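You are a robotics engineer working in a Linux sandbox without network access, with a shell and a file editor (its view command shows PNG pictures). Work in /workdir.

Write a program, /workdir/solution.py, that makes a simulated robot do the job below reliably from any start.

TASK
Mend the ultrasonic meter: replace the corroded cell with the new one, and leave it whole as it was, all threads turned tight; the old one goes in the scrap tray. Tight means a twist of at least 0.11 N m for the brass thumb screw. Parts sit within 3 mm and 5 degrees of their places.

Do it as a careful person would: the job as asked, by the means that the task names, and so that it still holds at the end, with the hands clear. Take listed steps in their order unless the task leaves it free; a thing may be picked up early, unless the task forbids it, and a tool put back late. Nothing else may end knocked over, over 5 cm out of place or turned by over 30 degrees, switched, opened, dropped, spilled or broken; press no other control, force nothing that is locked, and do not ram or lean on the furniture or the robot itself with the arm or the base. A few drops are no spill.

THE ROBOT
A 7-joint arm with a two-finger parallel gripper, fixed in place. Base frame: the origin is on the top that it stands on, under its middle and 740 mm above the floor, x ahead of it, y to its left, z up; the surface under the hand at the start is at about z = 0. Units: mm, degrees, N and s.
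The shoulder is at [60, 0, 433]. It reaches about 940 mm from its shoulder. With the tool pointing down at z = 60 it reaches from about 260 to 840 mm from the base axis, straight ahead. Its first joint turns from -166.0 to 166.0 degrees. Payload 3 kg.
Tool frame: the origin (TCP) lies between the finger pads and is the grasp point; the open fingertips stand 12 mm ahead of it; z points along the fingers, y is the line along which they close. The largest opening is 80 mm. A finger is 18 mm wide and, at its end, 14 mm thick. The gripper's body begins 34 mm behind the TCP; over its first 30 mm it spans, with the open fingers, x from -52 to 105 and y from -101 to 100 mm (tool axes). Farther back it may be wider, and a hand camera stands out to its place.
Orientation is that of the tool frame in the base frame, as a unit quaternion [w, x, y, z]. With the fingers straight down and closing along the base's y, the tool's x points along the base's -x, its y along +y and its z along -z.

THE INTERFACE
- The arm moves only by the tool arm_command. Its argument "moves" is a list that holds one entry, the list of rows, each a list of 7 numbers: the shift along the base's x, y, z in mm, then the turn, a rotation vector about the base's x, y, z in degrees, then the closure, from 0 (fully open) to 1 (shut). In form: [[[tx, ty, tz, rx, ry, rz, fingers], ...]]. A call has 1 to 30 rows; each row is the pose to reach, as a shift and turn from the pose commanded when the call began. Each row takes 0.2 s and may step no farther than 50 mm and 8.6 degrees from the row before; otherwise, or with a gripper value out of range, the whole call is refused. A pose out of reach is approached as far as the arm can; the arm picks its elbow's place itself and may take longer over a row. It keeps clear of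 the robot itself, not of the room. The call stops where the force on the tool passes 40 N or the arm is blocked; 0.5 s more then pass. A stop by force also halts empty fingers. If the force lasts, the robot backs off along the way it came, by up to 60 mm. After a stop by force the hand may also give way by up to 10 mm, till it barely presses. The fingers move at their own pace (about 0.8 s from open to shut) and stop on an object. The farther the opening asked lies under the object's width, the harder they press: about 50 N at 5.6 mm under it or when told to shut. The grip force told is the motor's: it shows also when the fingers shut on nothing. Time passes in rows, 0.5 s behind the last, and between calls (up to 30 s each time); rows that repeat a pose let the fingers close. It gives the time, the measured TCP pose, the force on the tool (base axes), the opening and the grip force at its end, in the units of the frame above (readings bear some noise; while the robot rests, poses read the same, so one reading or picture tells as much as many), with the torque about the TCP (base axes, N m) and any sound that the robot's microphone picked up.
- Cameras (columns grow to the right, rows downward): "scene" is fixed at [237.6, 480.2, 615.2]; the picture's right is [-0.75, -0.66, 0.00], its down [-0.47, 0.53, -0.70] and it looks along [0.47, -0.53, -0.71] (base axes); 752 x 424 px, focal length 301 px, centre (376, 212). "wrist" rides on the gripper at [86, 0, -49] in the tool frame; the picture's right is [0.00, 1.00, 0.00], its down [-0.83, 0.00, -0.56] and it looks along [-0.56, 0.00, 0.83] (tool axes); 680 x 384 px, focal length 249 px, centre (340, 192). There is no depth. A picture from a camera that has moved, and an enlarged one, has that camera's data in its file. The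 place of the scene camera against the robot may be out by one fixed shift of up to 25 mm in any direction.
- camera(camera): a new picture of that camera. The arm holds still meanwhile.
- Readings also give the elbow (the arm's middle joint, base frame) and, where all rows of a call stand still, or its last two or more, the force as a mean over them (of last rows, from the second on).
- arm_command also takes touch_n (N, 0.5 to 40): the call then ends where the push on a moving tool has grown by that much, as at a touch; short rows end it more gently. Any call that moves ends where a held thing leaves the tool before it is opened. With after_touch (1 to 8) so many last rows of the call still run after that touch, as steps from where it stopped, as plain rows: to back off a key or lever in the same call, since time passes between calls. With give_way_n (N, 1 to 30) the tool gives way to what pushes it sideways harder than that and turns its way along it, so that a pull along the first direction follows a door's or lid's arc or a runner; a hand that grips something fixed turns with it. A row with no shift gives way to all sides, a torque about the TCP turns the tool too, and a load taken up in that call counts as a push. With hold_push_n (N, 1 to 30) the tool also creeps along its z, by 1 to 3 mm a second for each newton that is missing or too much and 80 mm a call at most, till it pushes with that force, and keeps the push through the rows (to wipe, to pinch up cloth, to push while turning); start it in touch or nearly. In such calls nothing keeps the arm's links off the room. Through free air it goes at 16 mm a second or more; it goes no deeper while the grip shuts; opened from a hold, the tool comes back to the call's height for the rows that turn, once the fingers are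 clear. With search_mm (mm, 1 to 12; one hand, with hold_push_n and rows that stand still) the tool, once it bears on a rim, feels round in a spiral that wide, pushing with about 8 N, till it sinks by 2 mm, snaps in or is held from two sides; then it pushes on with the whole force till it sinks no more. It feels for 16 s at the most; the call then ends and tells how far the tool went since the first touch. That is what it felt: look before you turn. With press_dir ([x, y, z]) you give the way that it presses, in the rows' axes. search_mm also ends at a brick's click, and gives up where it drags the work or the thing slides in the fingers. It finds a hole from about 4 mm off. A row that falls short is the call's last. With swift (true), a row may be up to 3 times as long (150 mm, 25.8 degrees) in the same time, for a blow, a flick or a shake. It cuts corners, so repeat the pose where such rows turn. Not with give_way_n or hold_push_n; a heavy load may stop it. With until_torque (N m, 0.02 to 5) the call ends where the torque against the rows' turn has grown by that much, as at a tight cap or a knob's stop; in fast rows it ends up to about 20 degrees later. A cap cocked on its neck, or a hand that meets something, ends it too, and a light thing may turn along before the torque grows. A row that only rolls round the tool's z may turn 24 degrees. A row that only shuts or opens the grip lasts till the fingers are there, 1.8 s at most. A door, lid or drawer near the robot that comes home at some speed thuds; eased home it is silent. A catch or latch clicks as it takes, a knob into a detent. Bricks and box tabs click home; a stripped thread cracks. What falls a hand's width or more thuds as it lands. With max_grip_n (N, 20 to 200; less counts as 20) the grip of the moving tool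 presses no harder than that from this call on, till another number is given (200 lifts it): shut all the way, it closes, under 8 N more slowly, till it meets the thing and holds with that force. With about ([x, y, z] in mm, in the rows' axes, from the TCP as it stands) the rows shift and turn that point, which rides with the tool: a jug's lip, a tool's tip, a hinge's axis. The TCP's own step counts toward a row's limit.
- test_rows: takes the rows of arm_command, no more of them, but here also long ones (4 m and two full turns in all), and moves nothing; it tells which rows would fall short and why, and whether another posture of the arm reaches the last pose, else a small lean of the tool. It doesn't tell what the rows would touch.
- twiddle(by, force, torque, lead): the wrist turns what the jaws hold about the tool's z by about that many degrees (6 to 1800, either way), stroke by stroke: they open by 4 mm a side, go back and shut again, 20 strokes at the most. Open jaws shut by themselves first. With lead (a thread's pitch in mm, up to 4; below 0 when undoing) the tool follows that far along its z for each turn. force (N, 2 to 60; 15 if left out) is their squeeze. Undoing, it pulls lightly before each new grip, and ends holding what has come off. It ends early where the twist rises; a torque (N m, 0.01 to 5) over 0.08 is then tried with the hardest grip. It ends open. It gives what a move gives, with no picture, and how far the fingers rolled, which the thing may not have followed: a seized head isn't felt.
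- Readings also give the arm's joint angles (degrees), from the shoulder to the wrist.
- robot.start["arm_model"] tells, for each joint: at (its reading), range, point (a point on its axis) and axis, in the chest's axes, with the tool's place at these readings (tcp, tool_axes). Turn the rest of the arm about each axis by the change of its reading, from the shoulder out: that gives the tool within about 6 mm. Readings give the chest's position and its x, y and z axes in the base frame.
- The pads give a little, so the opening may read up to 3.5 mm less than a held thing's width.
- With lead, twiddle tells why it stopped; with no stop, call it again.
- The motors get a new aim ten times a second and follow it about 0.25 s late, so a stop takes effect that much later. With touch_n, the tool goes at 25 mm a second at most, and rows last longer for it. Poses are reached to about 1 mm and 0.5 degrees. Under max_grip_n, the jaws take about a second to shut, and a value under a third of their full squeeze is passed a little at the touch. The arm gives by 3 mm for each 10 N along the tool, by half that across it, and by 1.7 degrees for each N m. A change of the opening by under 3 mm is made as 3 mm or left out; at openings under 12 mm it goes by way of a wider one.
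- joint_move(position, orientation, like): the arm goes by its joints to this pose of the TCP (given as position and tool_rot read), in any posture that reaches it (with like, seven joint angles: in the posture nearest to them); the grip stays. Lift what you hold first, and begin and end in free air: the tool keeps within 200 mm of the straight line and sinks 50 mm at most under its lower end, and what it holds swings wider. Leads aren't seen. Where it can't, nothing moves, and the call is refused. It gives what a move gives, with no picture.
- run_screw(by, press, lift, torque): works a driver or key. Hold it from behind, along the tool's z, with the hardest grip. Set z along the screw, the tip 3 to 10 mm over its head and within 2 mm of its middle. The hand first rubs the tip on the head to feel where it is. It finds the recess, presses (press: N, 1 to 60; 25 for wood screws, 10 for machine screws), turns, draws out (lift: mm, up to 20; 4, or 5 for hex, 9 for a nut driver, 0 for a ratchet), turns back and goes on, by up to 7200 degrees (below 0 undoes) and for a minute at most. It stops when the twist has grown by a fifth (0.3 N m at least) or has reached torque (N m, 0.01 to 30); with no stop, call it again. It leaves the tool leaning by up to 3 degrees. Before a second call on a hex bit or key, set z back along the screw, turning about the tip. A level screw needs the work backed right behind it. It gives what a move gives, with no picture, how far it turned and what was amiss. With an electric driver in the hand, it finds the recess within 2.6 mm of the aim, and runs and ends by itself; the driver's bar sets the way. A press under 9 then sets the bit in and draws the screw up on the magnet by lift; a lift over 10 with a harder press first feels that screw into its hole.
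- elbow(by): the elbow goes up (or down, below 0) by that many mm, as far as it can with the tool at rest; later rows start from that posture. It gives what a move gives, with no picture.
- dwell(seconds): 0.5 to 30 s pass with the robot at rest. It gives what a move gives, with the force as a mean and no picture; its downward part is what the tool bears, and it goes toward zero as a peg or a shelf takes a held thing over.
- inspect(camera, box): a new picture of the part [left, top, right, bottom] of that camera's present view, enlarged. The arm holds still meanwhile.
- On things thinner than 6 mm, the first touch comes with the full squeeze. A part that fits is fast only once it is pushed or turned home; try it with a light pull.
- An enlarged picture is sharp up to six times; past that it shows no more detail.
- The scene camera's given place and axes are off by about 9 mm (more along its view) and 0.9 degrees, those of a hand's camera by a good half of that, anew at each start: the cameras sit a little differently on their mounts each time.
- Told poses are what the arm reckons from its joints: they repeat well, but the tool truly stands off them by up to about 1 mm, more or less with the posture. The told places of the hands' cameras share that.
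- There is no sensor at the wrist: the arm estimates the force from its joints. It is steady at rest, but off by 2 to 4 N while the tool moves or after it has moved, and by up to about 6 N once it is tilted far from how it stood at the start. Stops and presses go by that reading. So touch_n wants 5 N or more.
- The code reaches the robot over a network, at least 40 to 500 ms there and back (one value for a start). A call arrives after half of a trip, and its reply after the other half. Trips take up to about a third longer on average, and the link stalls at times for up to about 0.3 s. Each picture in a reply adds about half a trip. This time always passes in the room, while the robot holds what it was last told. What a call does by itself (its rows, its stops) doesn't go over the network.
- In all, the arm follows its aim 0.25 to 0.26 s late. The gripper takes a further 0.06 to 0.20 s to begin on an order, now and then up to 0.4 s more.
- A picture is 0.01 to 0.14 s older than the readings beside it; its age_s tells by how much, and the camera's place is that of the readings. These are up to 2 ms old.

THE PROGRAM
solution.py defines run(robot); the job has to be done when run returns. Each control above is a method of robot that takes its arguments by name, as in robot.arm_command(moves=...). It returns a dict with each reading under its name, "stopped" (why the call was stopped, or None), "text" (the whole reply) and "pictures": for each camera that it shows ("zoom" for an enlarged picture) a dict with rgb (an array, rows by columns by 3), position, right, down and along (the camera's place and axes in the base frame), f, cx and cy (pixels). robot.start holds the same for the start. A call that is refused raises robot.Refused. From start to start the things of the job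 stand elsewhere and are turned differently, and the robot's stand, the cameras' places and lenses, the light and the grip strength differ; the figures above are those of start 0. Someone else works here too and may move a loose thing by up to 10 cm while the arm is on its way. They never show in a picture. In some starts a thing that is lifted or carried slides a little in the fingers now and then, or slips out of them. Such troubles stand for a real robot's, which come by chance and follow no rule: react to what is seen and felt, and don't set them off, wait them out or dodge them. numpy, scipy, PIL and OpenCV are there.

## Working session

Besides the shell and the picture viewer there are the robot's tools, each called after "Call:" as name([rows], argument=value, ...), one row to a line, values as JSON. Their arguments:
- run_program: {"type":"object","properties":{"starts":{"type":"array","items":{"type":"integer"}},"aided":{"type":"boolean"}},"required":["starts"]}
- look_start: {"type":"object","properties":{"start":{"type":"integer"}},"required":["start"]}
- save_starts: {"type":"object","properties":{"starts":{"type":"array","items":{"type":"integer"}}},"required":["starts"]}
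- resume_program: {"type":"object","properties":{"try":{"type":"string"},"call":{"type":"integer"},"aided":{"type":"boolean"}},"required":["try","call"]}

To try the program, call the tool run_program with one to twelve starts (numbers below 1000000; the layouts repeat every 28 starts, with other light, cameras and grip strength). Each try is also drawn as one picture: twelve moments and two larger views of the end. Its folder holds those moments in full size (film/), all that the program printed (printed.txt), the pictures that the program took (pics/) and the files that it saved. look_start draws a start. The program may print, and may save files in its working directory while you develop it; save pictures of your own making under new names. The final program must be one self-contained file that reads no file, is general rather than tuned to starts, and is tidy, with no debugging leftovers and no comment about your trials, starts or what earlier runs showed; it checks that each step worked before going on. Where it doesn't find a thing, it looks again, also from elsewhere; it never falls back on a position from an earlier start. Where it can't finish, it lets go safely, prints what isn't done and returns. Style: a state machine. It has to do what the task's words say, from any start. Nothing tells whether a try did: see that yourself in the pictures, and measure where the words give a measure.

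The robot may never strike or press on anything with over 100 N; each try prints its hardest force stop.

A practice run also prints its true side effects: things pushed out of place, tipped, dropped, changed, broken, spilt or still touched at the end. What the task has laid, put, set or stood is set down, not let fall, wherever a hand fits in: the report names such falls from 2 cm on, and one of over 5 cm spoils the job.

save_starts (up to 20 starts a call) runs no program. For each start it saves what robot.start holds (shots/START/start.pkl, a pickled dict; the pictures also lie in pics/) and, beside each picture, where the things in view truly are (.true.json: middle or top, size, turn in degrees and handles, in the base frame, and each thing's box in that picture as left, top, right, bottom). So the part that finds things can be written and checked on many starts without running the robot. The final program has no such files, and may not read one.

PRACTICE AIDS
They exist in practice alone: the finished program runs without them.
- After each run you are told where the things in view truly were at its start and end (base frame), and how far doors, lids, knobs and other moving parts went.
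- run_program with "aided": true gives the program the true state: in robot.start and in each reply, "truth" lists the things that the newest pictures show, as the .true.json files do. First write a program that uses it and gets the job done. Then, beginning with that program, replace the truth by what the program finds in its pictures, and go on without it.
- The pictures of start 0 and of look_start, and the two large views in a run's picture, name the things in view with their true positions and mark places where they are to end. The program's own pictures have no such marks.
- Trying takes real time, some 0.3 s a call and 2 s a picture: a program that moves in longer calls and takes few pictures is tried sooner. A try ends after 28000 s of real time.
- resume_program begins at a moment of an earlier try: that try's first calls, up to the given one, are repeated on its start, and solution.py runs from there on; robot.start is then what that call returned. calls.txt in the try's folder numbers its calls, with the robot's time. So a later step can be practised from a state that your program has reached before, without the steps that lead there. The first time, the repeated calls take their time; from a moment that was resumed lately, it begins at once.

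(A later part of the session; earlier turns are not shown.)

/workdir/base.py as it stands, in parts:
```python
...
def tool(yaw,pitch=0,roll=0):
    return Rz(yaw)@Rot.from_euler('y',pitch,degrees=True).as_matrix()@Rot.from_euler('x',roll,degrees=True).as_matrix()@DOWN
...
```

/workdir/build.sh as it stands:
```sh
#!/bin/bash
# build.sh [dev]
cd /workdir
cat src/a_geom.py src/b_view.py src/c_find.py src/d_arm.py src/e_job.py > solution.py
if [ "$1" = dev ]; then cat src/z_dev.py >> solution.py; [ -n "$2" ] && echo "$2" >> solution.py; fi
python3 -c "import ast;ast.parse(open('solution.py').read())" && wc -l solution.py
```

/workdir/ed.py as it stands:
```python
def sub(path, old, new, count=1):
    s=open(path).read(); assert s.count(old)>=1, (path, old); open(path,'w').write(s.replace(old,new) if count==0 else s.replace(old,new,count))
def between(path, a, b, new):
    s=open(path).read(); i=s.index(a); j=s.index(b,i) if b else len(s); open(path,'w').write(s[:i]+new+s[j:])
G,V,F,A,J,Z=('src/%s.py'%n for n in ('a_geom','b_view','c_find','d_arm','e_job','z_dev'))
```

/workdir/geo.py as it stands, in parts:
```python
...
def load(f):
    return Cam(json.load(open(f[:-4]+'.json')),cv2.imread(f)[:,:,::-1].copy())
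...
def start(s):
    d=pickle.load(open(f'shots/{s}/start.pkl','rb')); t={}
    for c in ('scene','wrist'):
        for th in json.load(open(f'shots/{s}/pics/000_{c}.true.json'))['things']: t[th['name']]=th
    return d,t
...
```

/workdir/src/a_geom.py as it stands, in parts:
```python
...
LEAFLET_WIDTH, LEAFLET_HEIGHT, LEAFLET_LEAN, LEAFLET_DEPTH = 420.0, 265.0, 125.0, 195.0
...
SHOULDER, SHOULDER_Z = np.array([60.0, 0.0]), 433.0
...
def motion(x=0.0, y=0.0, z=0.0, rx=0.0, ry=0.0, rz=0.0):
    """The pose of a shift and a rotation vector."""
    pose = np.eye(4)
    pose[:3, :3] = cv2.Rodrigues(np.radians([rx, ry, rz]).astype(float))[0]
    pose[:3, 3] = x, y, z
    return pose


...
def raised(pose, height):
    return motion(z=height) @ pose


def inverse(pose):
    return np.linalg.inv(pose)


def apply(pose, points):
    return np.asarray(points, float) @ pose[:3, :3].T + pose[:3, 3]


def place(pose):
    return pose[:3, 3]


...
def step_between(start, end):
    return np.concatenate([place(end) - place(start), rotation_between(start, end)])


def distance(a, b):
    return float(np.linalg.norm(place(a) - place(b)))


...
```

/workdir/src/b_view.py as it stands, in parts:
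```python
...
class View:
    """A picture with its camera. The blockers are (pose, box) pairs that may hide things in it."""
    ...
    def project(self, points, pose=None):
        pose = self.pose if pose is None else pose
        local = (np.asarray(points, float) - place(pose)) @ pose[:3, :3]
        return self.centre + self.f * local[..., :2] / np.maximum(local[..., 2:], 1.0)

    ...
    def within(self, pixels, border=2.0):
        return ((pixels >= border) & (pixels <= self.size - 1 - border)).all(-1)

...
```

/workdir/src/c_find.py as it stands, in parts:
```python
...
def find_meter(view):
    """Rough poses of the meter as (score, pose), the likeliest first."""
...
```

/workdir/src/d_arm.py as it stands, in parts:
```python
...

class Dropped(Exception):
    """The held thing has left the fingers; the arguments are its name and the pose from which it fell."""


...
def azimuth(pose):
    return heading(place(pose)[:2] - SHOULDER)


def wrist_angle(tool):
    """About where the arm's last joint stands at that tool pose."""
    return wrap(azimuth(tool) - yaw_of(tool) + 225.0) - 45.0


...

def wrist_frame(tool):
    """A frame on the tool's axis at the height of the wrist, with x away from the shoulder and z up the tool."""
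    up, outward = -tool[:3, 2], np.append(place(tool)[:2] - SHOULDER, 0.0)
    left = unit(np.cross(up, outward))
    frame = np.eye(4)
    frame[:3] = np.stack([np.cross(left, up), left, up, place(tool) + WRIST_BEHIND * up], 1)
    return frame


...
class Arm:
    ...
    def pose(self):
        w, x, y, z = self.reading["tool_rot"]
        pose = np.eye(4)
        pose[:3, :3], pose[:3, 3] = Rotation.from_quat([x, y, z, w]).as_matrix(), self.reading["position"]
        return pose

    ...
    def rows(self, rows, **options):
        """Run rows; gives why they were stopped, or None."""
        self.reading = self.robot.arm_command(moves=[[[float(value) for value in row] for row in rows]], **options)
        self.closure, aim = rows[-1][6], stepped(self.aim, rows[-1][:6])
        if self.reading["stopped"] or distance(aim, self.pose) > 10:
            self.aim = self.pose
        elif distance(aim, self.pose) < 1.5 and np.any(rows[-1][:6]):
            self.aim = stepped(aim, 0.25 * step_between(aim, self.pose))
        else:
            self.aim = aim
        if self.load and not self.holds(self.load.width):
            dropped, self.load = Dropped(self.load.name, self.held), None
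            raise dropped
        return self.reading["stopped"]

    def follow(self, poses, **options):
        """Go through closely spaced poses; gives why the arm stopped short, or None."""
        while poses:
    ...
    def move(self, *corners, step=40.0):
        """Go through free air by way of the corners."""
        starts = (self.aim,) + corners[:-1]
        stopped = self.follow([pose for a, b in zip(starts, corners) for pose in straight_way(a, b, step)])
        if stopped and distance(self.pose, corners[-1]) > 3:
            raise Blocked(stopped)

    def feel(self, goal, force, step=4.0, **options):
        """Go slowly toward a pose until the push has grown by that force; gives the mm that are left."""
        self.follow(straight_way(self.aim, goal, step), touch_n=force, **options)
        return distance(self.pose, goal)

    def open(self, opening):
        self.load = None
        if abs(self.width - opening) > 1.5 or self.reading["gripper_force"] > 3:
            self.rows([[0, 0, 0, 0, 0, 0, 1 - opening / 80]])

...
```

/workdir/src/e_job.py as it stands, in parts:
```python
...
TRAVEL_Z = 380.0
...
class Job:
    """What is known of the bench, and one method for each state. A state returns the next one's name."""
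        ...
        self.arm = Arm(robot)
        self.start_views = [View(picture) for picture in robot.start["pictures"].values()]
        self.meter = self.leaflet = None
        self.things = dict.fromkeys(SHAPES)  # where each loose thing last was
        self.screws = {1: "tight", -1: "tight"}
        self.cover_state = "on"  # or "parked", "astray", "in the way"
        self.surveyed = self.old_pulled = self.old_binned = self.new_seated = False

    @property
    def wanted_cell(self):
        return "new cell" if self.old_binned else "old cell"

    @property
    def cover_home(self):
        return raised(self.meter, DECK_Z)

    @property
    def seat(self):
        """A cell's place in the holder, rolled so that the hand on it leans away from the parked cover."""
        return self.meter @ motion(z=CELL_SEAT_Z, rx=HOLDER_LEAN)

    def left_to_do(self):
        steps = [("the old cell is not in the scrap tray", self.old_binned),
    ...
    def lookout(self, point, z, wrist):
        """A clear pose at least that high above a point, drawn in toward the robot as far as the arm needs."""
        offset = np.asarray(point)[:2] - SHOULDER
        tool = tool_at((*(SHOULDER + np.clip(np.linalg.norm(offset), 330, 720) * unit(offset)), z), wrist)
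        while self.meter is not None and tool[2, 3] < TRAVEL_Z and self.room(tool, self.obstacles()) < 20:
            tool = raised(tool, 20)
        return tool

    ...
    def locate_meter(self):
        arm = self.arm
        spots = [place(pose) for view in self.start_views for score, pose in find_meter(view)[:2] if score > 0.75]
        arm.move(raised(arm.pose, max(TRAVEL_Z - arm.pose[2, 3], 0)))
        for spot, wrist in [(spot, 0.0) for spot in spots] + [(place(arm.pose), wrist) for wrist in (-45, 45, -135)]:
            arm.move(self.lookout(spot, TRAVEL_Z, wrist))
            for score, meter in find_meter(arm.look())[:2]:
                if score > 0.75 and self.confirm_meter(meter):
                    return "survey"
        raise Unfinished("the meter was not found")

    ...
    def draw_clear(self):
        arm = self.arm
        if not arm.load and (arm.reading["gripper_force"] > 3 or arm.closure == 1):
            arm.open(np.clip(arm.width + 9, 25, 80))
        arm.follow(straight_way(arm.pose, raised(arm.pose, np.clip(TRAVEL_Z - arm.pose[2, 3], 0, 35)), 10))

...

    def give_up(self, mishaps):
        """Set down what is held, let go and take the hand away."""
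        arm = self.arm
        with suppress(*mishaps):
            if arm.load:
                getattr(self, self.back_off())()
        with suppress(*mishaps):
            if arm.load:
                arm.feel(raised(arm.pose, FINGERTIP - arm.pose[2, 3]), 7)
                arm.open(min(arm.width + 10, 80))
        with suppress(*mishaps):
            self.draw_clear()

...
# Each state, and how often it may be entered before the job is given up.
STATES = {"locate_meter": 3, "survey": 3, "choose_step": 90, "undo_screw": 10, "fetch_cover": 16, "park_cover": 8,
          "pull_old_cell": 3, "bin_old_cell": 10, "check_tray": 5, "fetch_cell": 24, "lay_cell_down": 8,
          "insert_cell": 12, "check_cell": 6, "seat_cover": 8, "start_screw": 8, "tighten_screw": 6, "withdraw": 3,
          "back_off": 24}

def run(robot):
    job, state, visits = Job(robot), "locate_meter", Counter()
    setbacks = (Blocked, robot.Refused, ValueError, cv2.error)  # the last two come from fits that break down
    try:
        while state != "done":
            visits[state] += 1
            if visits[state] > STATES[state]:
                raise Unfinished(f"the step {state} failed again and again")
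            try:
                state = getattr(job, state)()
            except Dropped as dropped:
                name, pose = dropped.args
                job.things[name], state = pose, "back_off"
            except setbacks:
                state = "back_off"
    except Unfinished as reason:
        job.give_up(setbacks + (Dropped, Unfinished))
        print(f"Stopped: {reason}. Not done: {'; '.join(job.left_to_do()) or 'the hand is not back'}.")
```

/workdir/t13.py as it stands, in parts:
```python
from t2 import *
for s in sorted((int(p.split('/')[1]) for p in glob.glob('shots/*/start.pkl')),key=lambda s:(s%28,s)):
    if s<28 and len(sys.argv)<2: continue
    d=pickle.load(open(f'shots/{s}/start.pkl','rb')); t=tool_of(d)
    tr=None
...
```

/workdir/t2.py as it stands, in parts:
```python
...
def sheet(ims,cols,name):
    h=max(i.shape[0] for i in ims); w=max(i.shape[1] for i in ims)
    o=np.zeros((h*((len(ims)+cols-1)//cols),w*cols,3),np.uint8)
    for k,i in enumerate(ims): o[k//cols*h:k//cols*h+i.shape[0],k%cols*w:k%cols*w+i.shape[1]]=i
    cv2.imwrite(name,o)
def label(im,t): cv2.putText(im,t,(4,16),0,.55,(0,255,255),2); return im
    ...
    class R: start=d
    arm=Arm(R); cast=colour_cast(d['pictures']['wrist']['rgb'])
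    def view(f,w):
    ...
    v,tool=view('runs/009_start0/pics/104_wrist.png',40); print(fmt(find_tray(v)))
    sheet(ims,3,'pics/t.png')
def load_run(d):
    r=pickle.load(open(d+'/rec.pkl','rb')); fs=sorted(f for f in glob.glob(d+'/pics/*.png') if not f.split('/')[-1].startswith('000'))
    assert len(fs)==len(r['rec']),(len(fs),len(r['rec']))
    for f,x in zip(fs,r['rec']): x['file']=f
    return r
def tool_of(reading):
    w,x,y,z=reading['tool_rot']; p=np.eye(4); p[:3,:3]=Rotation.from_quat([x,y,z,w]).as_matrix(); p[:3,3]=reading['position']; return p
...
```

```bash
cd /workdir && python3 - <<'EOF'
from ed import *
sub(A,'''class Dropped(Exception):''','''class Stuck(Blocked):
    """The arm can't go on in its present posture."""


class Dropped(Exception):''')
sub(A,'''    @property
    def held(self):''','''    @property
    def elbow_swing(self):
        """How far the elbow stands beside the line from the shoulder to the tool."""
        return abs(apply(motion(rz=-azimuth(self.pose)), np.subtract(self.reading["elbow"], (*SHOULDER, 0)))[1])

    @property
    def held(self):''')
sub(A,'''        if self.reading["stopped"] or distance(aim, self.pose) > 10:
''','''        short = np.any(np.abs(step_between(aim, self.pose)) > 10)
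        if self.reading["stopped"] or short:
''')
sub(A,'''            raise dropped
        return self.reading["stopped"]
''','''            raise dropped
        if short and not self.reading["stopped"]:
            raise Stuck("the arm fell short")
        return self.reading["stopped"]
''')
sub(A,'''    def feel(self''','''    def unwind(self, goal):
        """Go by the joints to a pose high in the air, ending with the elbow straight above the arm."""
        x, y, z, w = Rotation.from_matrix(goal[:3, :3]).as_quat().tolist()
        self.reading = self.robot.joint_move(position=place(goal).tolist(), orientation=[w, x, y, z],
                                             like=[azimuth(goal), 0, 0, 135, 0, 45, wrist_angle(goal)])
        self.aim = self.pose

    def feel(self''')
sub(J,'''        spots = [place(pose) for view in self.start_views for score, pose in find_meter(view)[:2] if score > 0.75]
        arm.move(raised(arm.pose, max(TRAVEL_Z - arm.pose[2, 3], 0)))
''','''        if arm.elbow_swing > 100:
            return "unwind_arm"
        spots = [place(pose) for view in self.start_views for score, pose in find_meter(view)[:2] if score > 0.75]
        arm.move(raised(arm.pose, max(TRAVEL_Z - arm.pose[2, 3], 0)))
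''')
sub(J,'''    def give_up(self''','''    def unwind_arm(self):
        """Take the hand high up and bring the arm back into its plain posture."""
        arm = self.arm
        self.draw_clear()
        with suppress(Stuck):
            arm.move(raised(arm.pose, max(TRAVEL_Z - arm.pose[2, 3], 0)))
        if arm.pose[2, 3] > LEAFLET_HEIGHT + 70:
            arm.unwind(self.lookout(place(arm.pose), TRAVEL_Z, np.clip(wrist_angle(arm.pose), -110, 20)))
        return "back_off" if arm.load else "choose_step"

    def give_up(self''')
sub(J,'''            except setbacks:
''','''            except Stuck:
                state = "unwind_arm"
            except setbacks:
''')
sub(J,'"back_off": 24}','"back_off": 24, "unwind_arm": 6}')
sub(J,'"locate_meter": 3,','"locate_meter": 5,')
EOF
./build.sh dev "_VERBOSE=True
Job.undo_screw=lambda self:'withdraw'"
```

```text
1727 solution.py
```

Call:
run_program(starts=[34,136,146,134,35], aided=true)

```text
start 34: the program ran to its end; ended at 17 s after 21 calls; force stops 0; side effects: none; picture: runs/041_start34/film.png
truly, at the start (base frame, mm): white battery cover middle [105.0, 588.0, 92.0], turned -135.0 degrees; new cell middle [3.0, 472.0, 13.0], turned 16.0 degrees; brass thumb screw middle [136.0, 619.0, 97.0], turned -135.0 degrees; brass thumb screw middle [74.0, 557.0, 97.0], turned -135.0 degrees; scrap tray top [354.0, 664.0, 4.0], turned 45.0 degrees
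truly, at the end (base frame, mm): white battery cover middle [105.0, 588.0, 92.0], turned -135.0 degrees; new cell middle [3.0, 472.0, 13.0], turned 16.0 degrees; brass thumb screw middle [136.0, 619.0, 97.0], turned -135.0 degrees; brass thumb screw middle [74.0, 557.0, 97.0], turned -135.0 degrees; scrap tray top [354.0, 664.0, 4.0], turned 45.0 degrees
Stopped: the step locate_meter failed again and again. Not done: the old cell is not in the scrap tray; the new cell is not in the meter.
L unwind_arm !Refused(it found no way there; nothing moved) BACK L unwind_arm !Refused(it found no way there; nothing moved) BACK L unwind_arm !Refused(it found no way there; nothing moved) BACK L unwind_arm !Refused(it found no way there; nothing moved) BACK L unwind_arm !Refused(it found no way there; nothing moved) BACK

start 136: the program ran to its end; ended at 41 s after 22 calls; force stops 0; side effects: none; picture: runs/041_start136/film.png
truly, at the start (base frame, mm): white battery cover middle [246.0, 518.0, 92.0], turned -135.0 degrees; new cell middle [317.0, 670.0, 9.0], turned 46.0 degrees; brass thumb screw middle [277.0, 549.0, 97.0], turned -135.0 degrees; brass thumb screw middle [215.0, 486.0, 97.0], turned -135.0 degrees; scrap tray top [495.0, 594.0, 4.0], turned 45.0 degrees
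truly, at the end (base frame, mm): white battery cover middle [246.0, 518.0, 92.0], turned -135.0 degrees; new cell middle [317.0, 670.0, 9.0], turned 46.0 degrees; brass thumb screw middle [277.0, 549.0, 97.0], turned -135.0 degrees; brass thumb screw middle [215.0, 486.0, 97.0], turned -135.0 degrees; scrap tray top [495.0, 594.0, 4.0], turned 45.0 degrees; leaflet middle [375.0, 227.0, 133.0], turned -138.0 degrees; scrap tray middle [495.0, 594.0, 15.0], turned -135.0 degrees
L S u W

start 146: the program ran to its end; ended at 46 s after 22 calls; force stops 0; side effects: none; picture: runs/041_start146/film.png
truly, at the start (base frame, mm): white battery cover middle [105.0, 588.0, 92.0], turned -135.0 degrees; new cell middle [4.0, 472.0, 13.0], turned 16.0 degrees; brass thumb screw middle [136.0, 619.0, 97.0], turned -135.0 degrees; brass thumb screw middle [74.0, 557.0, 97.0], turned -135.0 degrees; scrap tray top [354.0, 664.0, 4.0], turned 45.0 degrees
truly, at the end (base frame, mm): white battery cover middle [105.0, 588.0, 92.0], turned -135.0 degrees; new cell middle [4.0, 472.0, 13.0], turned 16.0 degrees; brass thumb screw middle [136.0, 619.0, 97.0], turned -135.0 degrees; brass thumb screw middle [74.0, 557.0, 97.0], turned -135.0 degrees; scrap tray top [354.0, 664.0, 4.0], turned 45.0 degrees; scrap tray middle [354.0, 664.0, 15.0], turned -135.0 degrees; leaflet middle [409.0, 417.0, 133.0], turned -131.0 degrees
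L S u W

start 134: the program ran to its end; ended at 40 s after 22 calls; force stops 0; side effects: none; picture: runs/041_start134/film.png
truly, at the start (base frame, mm): white battery cover middle [342.0, -540.0, 92.0], turned 90.0 degrees; new cell middle [347.0, -392.0, 13.0], turned -92.0 degrees; brass thumb screw middle [342.0, -584.0, 97.0], turned 90.0 degrees; brass thumb screw middle [342.0, -496.0, 97.0], turned 90.0 degrees; scrap tray top [220.0, -770.0, 4.0], turned -90.0 degrees
truly, at the end (base frame, mm): white battery cover middle [342.0, -540.0, 92.0], turned 90.0 degrees; new cell middle [347.0, -392.0, 13.0], turned -92.0 degrees; brass thumb screw middle [342.0, -584.0, 97.0], turned 90.0 degrees; brass thumb screw middle [342.0, -496.0, 97.0], turned 90.0 degrees; scrap tray top [220.0, -770.0, 4.0], turned -90.0 degrees; leaflet middle [18.0, -486.0, 133.0], turned 90.0 degrees; scrap tray middle [220.0, -770.0, 15.0], turned 90.0 degrees
L S u W

start 35: the program ran to its end; ended at 41 s after 22 calls; force stops 0; side effects: none; picture: runs/041_start35/film.png
truly, at the start (base frame, mm): white battery cover middle [105.0, 588.0, 92.0], turned -135.0 degrees; new cell middle [111.0, 457.0, 9.0], turned -146.0 degrees; brass thumb screw middle [137.0, 619.0, 97.0], turned -135.0 degrees; brass thumb screw middle [74.0, 557.0, 97.0], turned -135.0 degrees; scrap tray top [354.0, 664.0, 4.0], turned 45.0 degrees; leaflet middle [232.0, 378.0, 133.0], turned -131.0 degrees
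truly, at the end (base frame, mm): white battery cover middle [105.0, 588.0, 92.0], turned -135.0 degrees; new cell middle [111.0, 457.0, 9.0], turned -146.0 degrees; brass thumb screw middle [137.0, 619.0, 97.0], turned -135.0 degrees; brass thumb screw middle [74.0, 557.0, 97.0], turned -135.0 degrees; scrap tray top [354.0, 664.0, 4.0], turned 45.0 degrees; leaflet middle [232.0, 378.0, 133.0], turned -131.0 degrees; scrap tray middle [354.0, 664.0, 15.0], turned -135.0 degrees
L S u W
```

```bash
cd /workdir && cut -c1-200 runs/039_start34/log.txt; python3 - <<'EOF'
from t2 import *
for s in (34,136,146,134,35):
    r=load_run('runs/039_start%d'%s)
    print(s)
    for x in r['rec'][:10]:
        t=tool_of(x['reading']); print('  ',x['n'],round(wrist_angle(t)),[round(v) for v in x['reading']['joint angles']],x['reading']['elbow'])
EOF
```

```text
cut: runs/039_start34/log.txt: No such file or directory
Traceback (most recent call last):
  File "<stdin>", line 3, in <module>
  File "/workdir/t2.py", line 40, in load_run
    r=pickle.load(open(d+'/rec.pkl','rb')); fs=sorted(f for f in glob.glob(d+'/pics/*.png') if not f.split('/')[-1].startswith('000'))
                  ~~~~^^^^^^^^^^^^^^^^^^^
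FileNotFoundError: [Errno 2] No such file or directory: 'runs/039_start34/rec.pkl'
```

```bash
cd /workdir && cat > x_elbow.py <<'EOF'
def _exp(self):
    arm = self.arm
    def show(tag): print(tag, arm.reading['position'], [round(v) for v in arm.reading['joint angles']], arm.reading['elbow'], round(arm.elbow_swing), arm.reading.get('stopped'), arm.reading['text'].split('chest axes')[1].split('\n', 1)[1:])
    show('start')
    for k in range(3):
        try:
            arm.reading = arm.robot.elbow(by=200); arm.aim = arm.pose; show('elbow')
        except Exception as e: print('elbow refused', e)
    for p, w in ((place(arm.pose), 20), ((105, 588), 0), ((450, 200), 0)):
        try:
            arm.unwind(self.lookout(p, TRAVEL_Z, w)); show('unwound'); break
        except Exception as e: print('refused', p, e)
    return 'done'
Job.locate_meter = _exp
EOF
./build.sh dev "$(cat x_elbow.py)"; python3 - <<'EOF'
from t2 import *
for s in (136,146,134,35):
    r=load_run('runs/041_start%d'%s)
    print(s)
    for x in r['rec'][:10]:
        t=tool_of(x['reading']); print('  ',x['n'],round(wrist_angle(t)),[round(v) for v in x['reading']['joint angles']],x['reading']['elbow'])
EOF
```

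```text
1739 solution.py
136
   3 0 [50, 3, 19, 123, -1, 54, 1] [100.0, 91.1, 744.0]
   5 65 [53, 4, 19, 122, -2, 55, 66] [100.2, 96.0, 743.0]
   7 65 [52, 8, 18, 122, -4, 50, 68] [115.1, 114.1, 733.9]
   9 -55 [43, 9, 28, 122, -6, 50, -51] [123.0, 112.1, 734.1]
   11 -170 [36, 10, 35, 123, -8, 50, -165] [128.0, 108.9, 733.0]
   13 -170 [38, 18, 29, 142, -21, 24, -155] [165.8, 132.1, 712.0]
   15 -110 [51, 29, 13, 121, -12, 31, -102] [185.0, 186.0, 669.9]
   17 -50 [65, 17, 4, 142, -2, 21, -48] [125.9, 157.1, 712.0]
   19 10 [75, 26, -9, 122, 8, 32, 5] [130.0, 202.9, 679.0]
   21 70 [90, 17, -18, 142, 14, 22, 60] [85.8, 167.0, 711.9]
146
   3 0 [107, 10, -20, 114, 4, 57, -3] [49.9, 133.1, 731.0]
   5 65 [107, 11, -24, 113, 5, 57, 61] [51.9, 138.1, 728.9]
   7 65 [110, 13, -26, 118, 7, 51, 60] [44.0, 145.8, 725.1]
   9 -55 [98, 12, -13, 118, 4, 51, -58] [58.1, 144.1, 725.9]
   11 -170 [87, 12, -2, 118, 1, 51, -171] [70.1, 143.8, 726.0]
   13 -170 [89, 18, -1, 138, 2, 24, -171] [66.1, 174.1, 709.0]
   15 -110 [95, 30, -15, 120, 14, 32, -120] [59.8, 229.0, 665.8]
   17 -50 [114, 22, -24, 137, 22, 24, -65] [15.1, 182.9, 700.0]
   19 10 [118, 35, -38, 118, 34, 38, -13] [-4.9, 229.0, 656.0]
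   21 70 [139, 29, -48, 135, 43, 31, 40] [-53.9, 177.8, 681.9]
134
   3 0 [-10, 27, -60, 106, 26, 63, -17] [224.9, -102.1, 696.0]
   5 65 [0, 33, -72, 108, 35, 66, 42] [254.1, -78.1, 684.0]
   7 65 [-2, 36, -68, 110, 38, 62, 41] [265.0, -85.0, 671.9]
   9 -55 [-18, 22, -48, 111, 20, 55, -68] [204.0, -111.0, 704.0]
   11 -170 [-34, 18, -30, 112, 11, 53, -178] [174.1, -126.9, 711.9]
   13 -170 [-35, 23, -26, 132, 21, 28, -185] [197.1, -140.0, 694.9]
   15 -110 [-35, 40, -34, 109, 34, 41, -131] [245.0, -184.0, 629.1]
   17 -50 [-13, 33, -46, 130, 45, 34, -81] [262.0, -106.9, 667.1]
   19 10 [-19, 50, -53, 108, 52, 51, -21] [296.7, -149.8, 600.0]
   21 70 [2, 47, -63, 128, 62, 47, 30] [319.1, -62.0, 621.9]
35
   3 0 [42, 10, 45, 117, -8, 56, 5] [103.8, 116.9, 735.1]
   5 65 [50, 13, 38, 113, -9, 57, 71] [107.1, 135.0, 727.1]
   7 65 [51, 17, 36, 115, -12, 52, 73] [119.0, 150.0, 716.9]
   9 -55 [36, 22, 54, 114, -22, 54, -40] [154.0, 149.1, 707.9]
   11 -170 [21, 37, 73, 112, -40, 62, -144] [226.1, 149.0, 671.0]
   13 -170 [23, 40, 60, 131, -57, 42, -131] [248.0, 158.9, 648.0]
   15 -110 [35, 43, 46, 114, -46, 42, -81] [237.1, 195.9, 625.0]
   17 -50 [43, 28, 40, 133, -38, 30, -23] [173.1, 178.0, 682.0]
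   19 10 [53, 32, 27, 117, -24, 36, 26] [168.1, 207.1, 661.0]
   21 70 [67, 21, 19, 135, -16, 26, 81] [109.9, 182.1, 698.9]
```

Call:
run_program(starts=[34], aided=true)

```text
start 34: the program ran to its end; ended at 3 s after 6 calls; force stops 0; side effects: none; picture: runs/042_start34/film.png
truly, at the start (base frame, mm): white battery cover middle [105.0, 588.0, 92.0], turned -135.0 degrees; new cell middle [3.0, 472.0, 13.0], turned 16.0 degrees; brass thumb screw middle [136.0, 619.0, 97.0], turned -135.0 degrees; brass thumb screw middle [74.0, 557.0, 97.0], turned -135.0 degrees; scrap tray top [354.0, 664.0, 4.0], turned 45.0 degrees
truly, at the end (base frame, mm): white battery cover middle [105.0, 588.0, 92.0], turned -135.0 degrees; new cell middle [3.0, 472.0, 13.0], turned 16.0 degrees; brass thumb screw middle [136.0, 619.0, 97.0], turned -135.0 degrees; brass thumb screw middle [74.0, 557.0, 97.0], turned -135.0 degrees; scrap tray top [354.0, 664.0, 4.0], turned 45.0 degrees
start [-254.6, 498.3, 391.3] [13, -49, 92, 109, 51, 76, 90] [-190.8, 24.9, 639.8] 199 None []
elbow [-254.6, 498.3, 391.4] [13, -49, 92, 109, 51, 76, 90] [-192.0, 25.0, 640.1] 200 None []
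elbow [-254.6, 498.3, 391.3] [13, -49, 92, 109, 51, 76, 90] [-192.0, 25.0, 640.1] 200 None []
elbow [-254.6, 498.3, 391.3] [13, -49, 92, 109, 51, 76, 90] [-192.0, 25.0, 640.1] 200 None []
refused [-254.6  498.3  391.3] it found no way there; nothing moved
refused (105, 588) it found no way there; nothing moved
refused (450, 200) it found no way there; nothing moved
L
```

```bash
cd /workdir && cat > t14.py <<'EOF'
from t2 import *
ims=[]
for s in sorted(int(p.split('/')[1]) for p in glob.glob('shots/*/start.pkl')):
    d=pickle.load(open(f'shots/{s}/start.pkl','rb')); v=View(d['pictures']['scene'])
    pts=np.array([(-166,181,z) for z in (100,300,500,700,900,1100)],float)
    ok=v.within(v.project(pts))&((pts-place(v.pose))@v.pose[:3,2]>50)
    if ok[2]:
        im=v.rgb[:,:,::-1].copy()
        for p,o in zip(pts,ok):
            if o: u=v.project(p).astype(int); cv2.circle(im,tuple(map(int,u)),3,(0,0,255),-1); cv2.putText(im,str(int(p[2])),tuple(map(int,u)),0,.4,(0,255,255))
        ims.append((ok.sum(),label(im,str(s))))
ims.sort(key=lambda a:-a[0]); print([a[0] for a in ims]); sheet([a[1] for a in ims[:4]],2,'pics/t.png')
EOF
python3 t14.py
```

```text
[np.int64(4), np.int64(4), np.int64(3), np.int64(3), np.int64(3), np.int64(3), np.int64(3), np.int64(2)]
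```

View /workdir/pics/t.png

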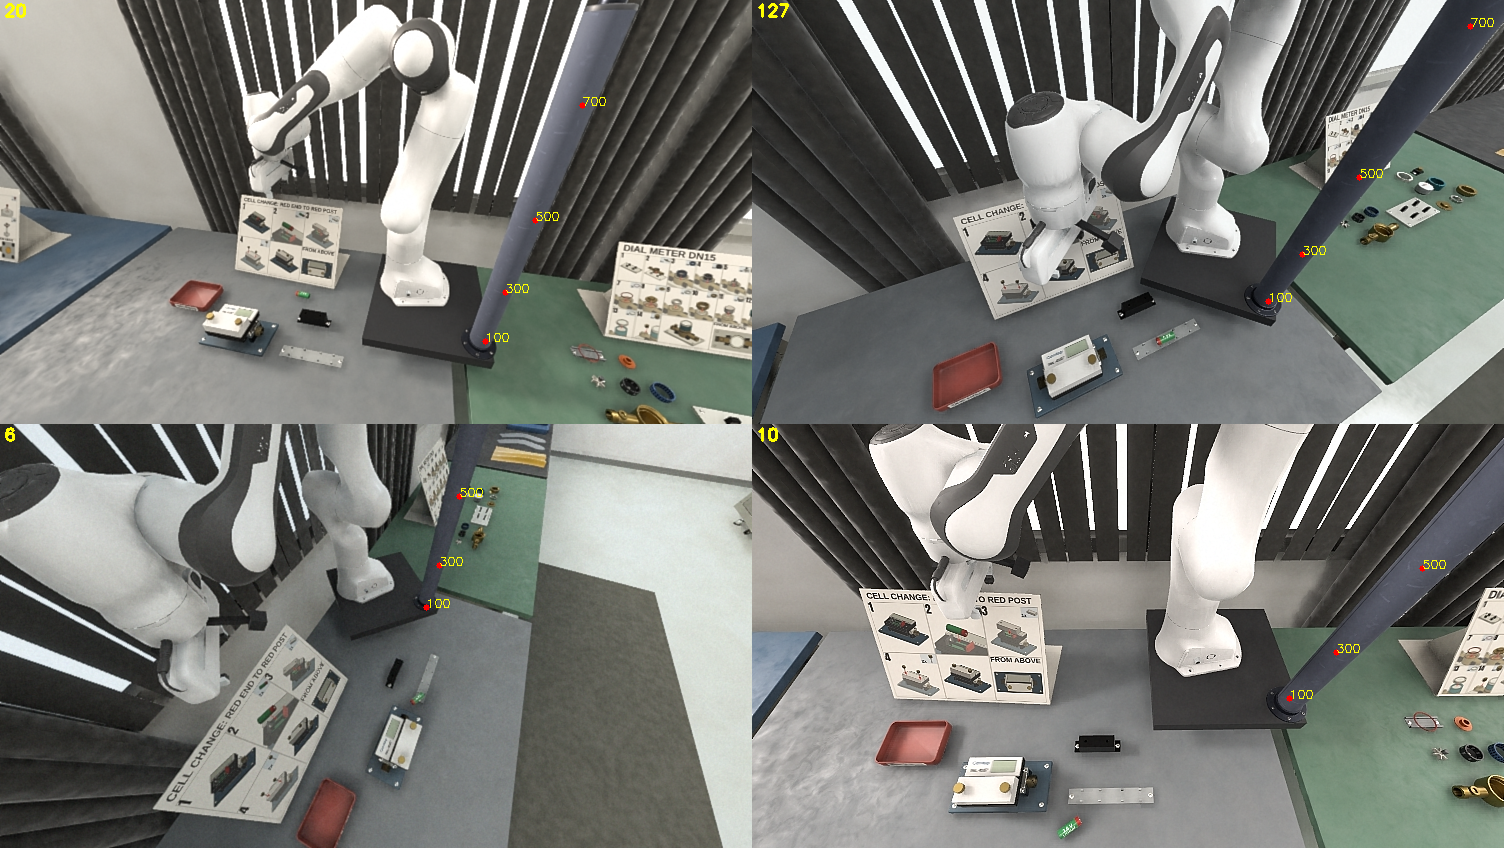

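Call:
save_starts(starts=[174,202,230,258,286,314,342,370,398,426,147,175,203,231,259,287,315,343,371,399])

```text
shots/174: start.pkl, pics/000_scene.true.json, pics/000_wrist.true.json
shots/202: start.pkl, pics/000_scene.true.json, pics/000_wrist.true.json
shots/230: start.pkl, pics/000_scene.true.json, pics/000_wrist.true.json
shots/258: start.pkl, pics/000_scene.true.json, pics/000_wrist.true.json
shots/286: start.pkl, pics/000_scene.true.json, pics/000_wrist.true.json
shots/314: start.pkl, pics/000_scene.true.json, pics/000_wrist.true.json
shots/342: start.pkl, pics/000_scene.true.json, pics/000_wrist.true.json
shots/370: start.pkl, pics/000_scene.true.json, pics/000_wrist.true.json
shots/398: start.pkl, pics/000_scene.true.json, pics/000_wrist.true.json
shots/426: start.pkl, pics/000_scene.true.json, pics/000_wrist.true.json
shots/147: start.pkl, pics/000_scene.true.json, pics/000_wrist.true.json
shots/175: start.pkl, pics/000_scene.true.json, pics/000_wrist.true.json
shots/203: start.pkl, pics/000_scene.true.json, pics/000_wrist.true.json
shots/231: start.pkl, pics/000_scene.true.json, pics/000_wrist.true.json
shots/259: start.pkl, pics/000_scene.true.json, pics/000_wrist.true.json
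shots/287: start.pkl, pics/000_scene.true.json, pics/000_wrist.true.json
shots/315: start.pkl, pics/000_scene.true.json, pics/000_wrist.true.json
shots/343: start.pkl, pics/000_scene.true.json, pics/000_wrist.true.json
shots/371: start.pkl, pics/000_scene.true.json, pics/000_wrist.true.json
shots/399: start.pkl, pics/000_scene.true.json, pics/000_wrist.true.json
```

Call:
save_starts(starts=[151,179,207,235,263,291,154,182,210,238,266,294,155,183,211,239,158,186,214,242])

```text
shots/151: start.pkl, pics/000_scene.true.json, pics/000_wrist.true.json
shots/179: start.pkl, pics/000_scene.true.json, pics/000_wrist.true.json
shots/207: start.pkl, pics/000_scene.true.json, pics/000_wrist.true.json
shots/235: start.pkl, pics/000_scene.true.json, pics/000_wrist.true.json
shots/263: start.pkl, pics/000_scene.true.json, pics/000_wrist.true.json
shots/291: start.pkl, pics/000_scene.true.json, pics/000_wrist.true.json
shots/154: start.pkl, pics/000_scene.true.json, pics/000_wrist.true.json
shots/182: start.pkl, pics/000_scene.true.json, pics/000_wrist.true.json
shots/210: start.pkl, pics/000_scene.true.json, pics/000_wrist.true.json
shots/238: start.pkl, pics/000_scene.true.json, pics/000_wrist.true.json
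shots/266: start.pkl, pics/000_scene.true.json, pics/000_wrist.true.json
shots/294: start.pkl, pics/000_scene.true.json, pics/000_wrist.true.json
shots/155: start.pkl, pics/000_scene.true.json, pics/000_wrist.true.json
shots/183: start.pkl, pics/000_scene.true.json, pics/000_wrist.true.json
shots/211: start.pkl, pics/000_scene.true.json, pics/000_wrist.true.json
shots/239: start.pkl, pics/000_scene.true.json, pics/000_wrist.true.json
shots/158: start.pkl, pics/000_scene.true.json, pics/000_wrist.true.json
shots/186: start.pkl, pics/000_scene.true.json, pics/000_wrist.true.json
shots/214: start.pkl, pics/000_scene.true.json, pics/000_wrist.true.json
shots/242: start.pkl, pics/000_scene.true.json, pics/000_wrist.true.json
```

Call:
save_starts(starts=[162,190,218,246,274,302,330,358,152,180,208,236,166,194,222,164,192,220,248,276])

```text
shots/162: start.pkl, pics/000_scene.true.json, pics/000_wrist.true.json
shots/190: start.pkl, pics/000_scene.true.json, pics/000_wrist.true.json
shots/218: start.pkl, pics/000_scene.true.json, pics/000_wrist.true.json
shots/246: start.pkl, pics/000_scene.true.json, pics/000_wrist.true.json
shots/274: start.pkl, pics/000_scene.true.json, pics/000_wrist.true.json
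shots/302: start.pkl, pics/000_scene.true.json, pics/000_wrist.true.json
shots/330: start.pkl, pics/000_scene.true.json, pics/000_wrist.true.json
shots/358: start.pkl, pics/000_scene.true.json, pics/000_wrist.true.json
shots/152: start.pkl, pics/000_scene.true.json, pics/000_wrist.true.json
shots/180: start.pkl, pics/000_scene.true.json, pics/000_wrist.true.json
shots/208: start.pkl, pics/000_scene.true.json, pics/000_wrist.true.json
shots/236: start.pkl, pics/000_scene.true.json, pics/000_wrist.true.json
shots/166: start.pkl, pics/000_scene.true.json, pics/000_wrist.true.json
shots/194: start.pkl, pics/000_scene.true.json, pics/000_wrist.true.json
shots/222: start.pkl, pics/000_scene.true.json, pics/000_wrist.true.json
shots/164: start.pkl, pics/000_scene.true.json, pics/000_wrist.true.json
shots/192: start.pkl, pics/000_scene.true.json, pics/000_wrist.true.json
shots/220: start.pkl, pics/000_scene.true.json, pics/000_wrist.true.json
shots/248: start.pkl, pics/000_scene.true.json, pics/000_wrist.true.json
shots/276: start.pkl, pics/000_scene.true.json, pics/000_wrist.true.json
```

```bash
cd /workdir && cat > t13.py <<'EOF'
from t2 import *
n=0
for s in sorted((int(p.split('/')[1]) for p in glob.glob('shots/*/start.pkl')),key=lambda s:(s%28,s)):
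    d=pickle.load(open(f'shots/{s}/start.pkl','rb')); t=tool_of(d); n+=1
    sw=apply(motion(rz=-azimuth(t)), np.subtract(d["elbow"], (*SHOULDER, 0)))[1]
    tr=None
    for c in ('scene','wrist'):
        j=json.load(open(f'shots/{s}/pics/000_{c}.true.json'))
        for q in (j if isinstance(j,list) else j.get('things',j)):
            if 'cover' in q['name']: tr=q
    hits=[(round(sc,2),k,[round(v) for v in place(p)[:2]]) for k,pc in d['pictures'].items() for sc,p in find_meter(View(pc))[:2] if sc>0.75] if s>=147 else None
    bad=hits is not None and (not hits or tr is None or np.linalg.norm(np.subtract(hits[0][2],tr['centre'][:2]))>60)
    if abs(sw)>70 or abs(azimuth(t))>112 or bad: print(s,s%28,[round(v) for v in d['position']],'az %.0f swing %.0f'%(azimuth(t),sw),[round(v) for v in d['joint angles']],[round(v) for v in d['elbow']],(tr and tr['centre'][:2],hits) if bad else '')
print(n)
EOF
python3 t13.py
```

```text
34 6 [-255, 498, 391] az 122 swing 199 [13, -49, 92, 109, 51, 76, 90] [-191, 25, 640] 
146 6 [-170, 444, 296] az 117 swing 2 [123, 4, -6, 136, 0, 40, 117] [12, 89, 743] 
174 6 [-195, 477, 375] az 118 swing 1 [124, 2, -6, 124, 0, 53, 118] [14, 84, 745] 
426 6 [-279, 486, 311] az 125 swing 197 [12, -48, 103, 113, 53, 66, 92] [-200, 29, 629] 
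315 7 [-136, 478, 365] az 112 swing 0 [101, -1, 12, 130, 0, 51, 112] [30, 73, 750] 
238 14 [-130, 467, 375] az 112 swing 33 [52, -7, 59, 132, 8, 52, 106] [6, 46, 752] 
71 15 [-146, 463, 305] az 114 swing 4 [125, 4, -11, 135, 1, 42, 113] [15, 91, 743] 
134 22 [400, -275, 363] az -39 swing -90 [12, -21, -50, 144, -21, 52, -23] [9, -75, 747] 
128
```

```bash
cd /workdir && python3 - <<'EOF'
from ed import *
between(A,'    def unwind(self, goal):','    def feel(self','''    def swing(self, goal, joints):
        """Go by the joints to a pose high in the air, in the posture nearest to those angles."""
        x, y, z, w = Rotation.from_matrix(goal[:3, :3]).as_quat().tolist()
        self.reading = self.robot.joint_move(position=place(goal).tolist(), orientation=[w, x, y, z],
                                             like=[float(angle) for angle in joints])
        self.aim = self.pose

    def pass_mast(self):
        """Bring an arm that lies behind the robot's mast to the front: stretch it, stand it up, fold it down."""
        first = np.array(self.reading["joint angles"])
        stretched = np.where(np.arange(7) == 3, 12, first)
        standing = np.where(np.arange(7) == 1, 0, stretched)
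        postures = np.array([first, stretched, standing, (80, 0, 0, 12, 0, 55, 0), (80, 0, 0, 125, 0, 55, 0)])
        for start, end in zip(postures, postures[1:]):
            for joints in np.linspace(start, end, 5)[1:]:
                self.swing(tool_for(self.robot.start["arm_model"], joints), joints)

''')
sub(A,'''def wrist_frame(tool):''','''def tool_for(model, joints):
    """The tool's pose at those joint angles, by the robot's model of its arm."""
    chain, tool = motion(z=SHOULDER_Z), motion(*model["tcp"])
    for point, axis, turn in zip(model["point"], model["axis"], np.subtract(joints, model["at"])):
        chain = chain @ motion(*point, *np.multiply(axis, turn)) @ inverse(motion(*point))
    tool[:3, :3] = np.transpose(model["tool_axes"])
    return chain @ tool


def wrist_frame(tool):''')
between(A,'''    @property
    def elbow_swing''','''    @property
    def held''','''    @property
    def behind_mast(self):
        return self.reading["elbow"][0] < -130 and self.reading["elbow"][1] < 120

''')
sub(J,'''        if arm.elbow_swing > 100:
            return "unwind_arm"
''','''        if arm.behind_mast:
            arm.pass_mast()
''')
sub(J,'''            arm.unwind(self.lookout(place(arm.pose), TRAVEL_Z, np.clip(wrist_angle(arm.pose), -110, 20)))
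''','''            goal = self.lookout(place(arm.pose), TRAVEL_Z, np.clip(wrist_angle(arm.pose), -110, 20))
            arm.swing(goal, (azimuth(goal), 0, 0, 125, 0, 55, wrist_angle(goal)))
''')
EOF
./build.sh dev "_VERBOSE=True
Job.undo_screw=lambda self:'withdraw'"
```

```text
1746 solution.py
```

Call:
run_program(starts=[34,426], aided=true)

```text
start 34: the program ran to its end; ended at 72 s after 38 calls; force stops 0; side effects: none; picture: runs/046_start34/film.png
truly, at the start (base frame, mm): white battery cover middle [105.0, 588.0, 92.0], turned -135.0 degrees; new cell middle [3.0, 472.0, 13.0], turned 16.0 degrees; brass thumb screw middle [136.0, 619.0, 97.0], turned -135.0 degrees; brass thumb screw middle [74.0, 557.0, 97.0], turned -135.0 degrees; scrap tray top [354.0, 664.0, 4.0], turned 45.0 degrees
truly, at the end (base frame, mm): white battery cover middle [105.0, 588.0, 92.0], turned -135.0 degrees; new cell middle [3.0, 472.0, 13.0], turned 16.0 degrees; brass thumb screw middle [136.0, 619.0, 97.0], turned -135.0 degrees; brass thumb screw middle [74.0, 557.0, 97.0], turned -135.0 degrees; scrap tray top [354.0, 664.0, 4.0], turned 45.0 degrees; scrap tray middle [354.0, 664.0, 15.0], turned -135.0 degrees; leaflet middle [409.0, 417.0, 133.0], turned -131.0 degrees
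L S u W

start 426: the program ran to its end; ended at 79 s after 38 calls; force stops 0; side effects: none; picture: runs/046_start426/film.png
truly, at the start (base frame, mm): white battery cover middle [105.0, 588.0, 92.0], turned -135.0 degrees; new cell middle [3.0, 473.0, 13.0], turned 16.0 degrees; brass thumb screw middle [136.0, 620.0, 97.0], turned -135.0 degrees; brass thumb screw middle [74.0, 557.0, 97.0], turned -135.0 degrees; scrap tray top [354.0, 665.0, 4.0], turned 45.0 degrees
truly, at the end (base frame, mm): white battery cover middle [105.0, 588.0, 92.0], turned -135.0 degrees; new cell middle [3.0, 473.0, 13.0], turned 16.0 degrees; brass thumb screw middle [136.0, 620.0, 97.0], turned -135.0 degrees; brass thumb screw middle [74.0, 557.0, 97.0], turned -135.0 degrees; scrap tray top [354.0, 665.0, 4.0], turned 45.0 degrees; scrap tray middle [354.0, 665.0, 15.0], turned -135.0 degrees; leaflet middle [409.0, 418.0, 133.0], turned -131.0 degrees
L S u W
```

```bash
cd /workdir && ls && wc -l src/*.py && cat build.sh && ls runs | tail -30
```

```text
bak
base.py
build.sh
cal1.py
cal2.py
cal3.py
cal4.py
cal5.py
cal6.py
e0.npy
ed.py
ex1.py
geo.py
mont.py
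pics
preset.py
runs
shots
show.sh
solution.py
src
start0
t1.py
t10.py
t11.py
t12.py
t13.py
t14.py
t2.py
t3.py
t4.py
t5.py
t6.py
t7.py
t8.py
t9.py
tab.py
x_cell.py
x_drop.py
x_elbow.py
x_faults.py
x_notight.py
x_torque.py
x_wrist.py
  196 src/a_geom.py
  210 src/b_view.py
  332 src/c_find.py
  235 src/d_arm.py
  681 src/e_job.py
   90 src/z_dev.py
 1744 total
#!/bin/bash
# build.sh [dev]
cd /workdir
cat src/a_geom.py src/b_view.py src/c_find.py src/d_arm.py src/e_job.py > solution.py
if [ "$1" = dev ]; then cat src/z_dev.py >> solution.py; [ -n "$2" ] && echo "$2" >> solution.py; fi
python3 -c "import ast;ast.parse(open('solution.py').read())" && wc -l solution.py
037_start11
037_start17
037_start18
037_start20
037_start22
037_start24
037_start25
037_start26
037_start7
037_start8
038_start28
038_start29
038_start30
038_start31
038_start32
038_start33
038_start34
038_start37
038_start38
038_start40
038_start41
038_start55
041_start134
041_start136
041_start146
041_start34
041_start35
042_start34
046_start34
046_start426
```

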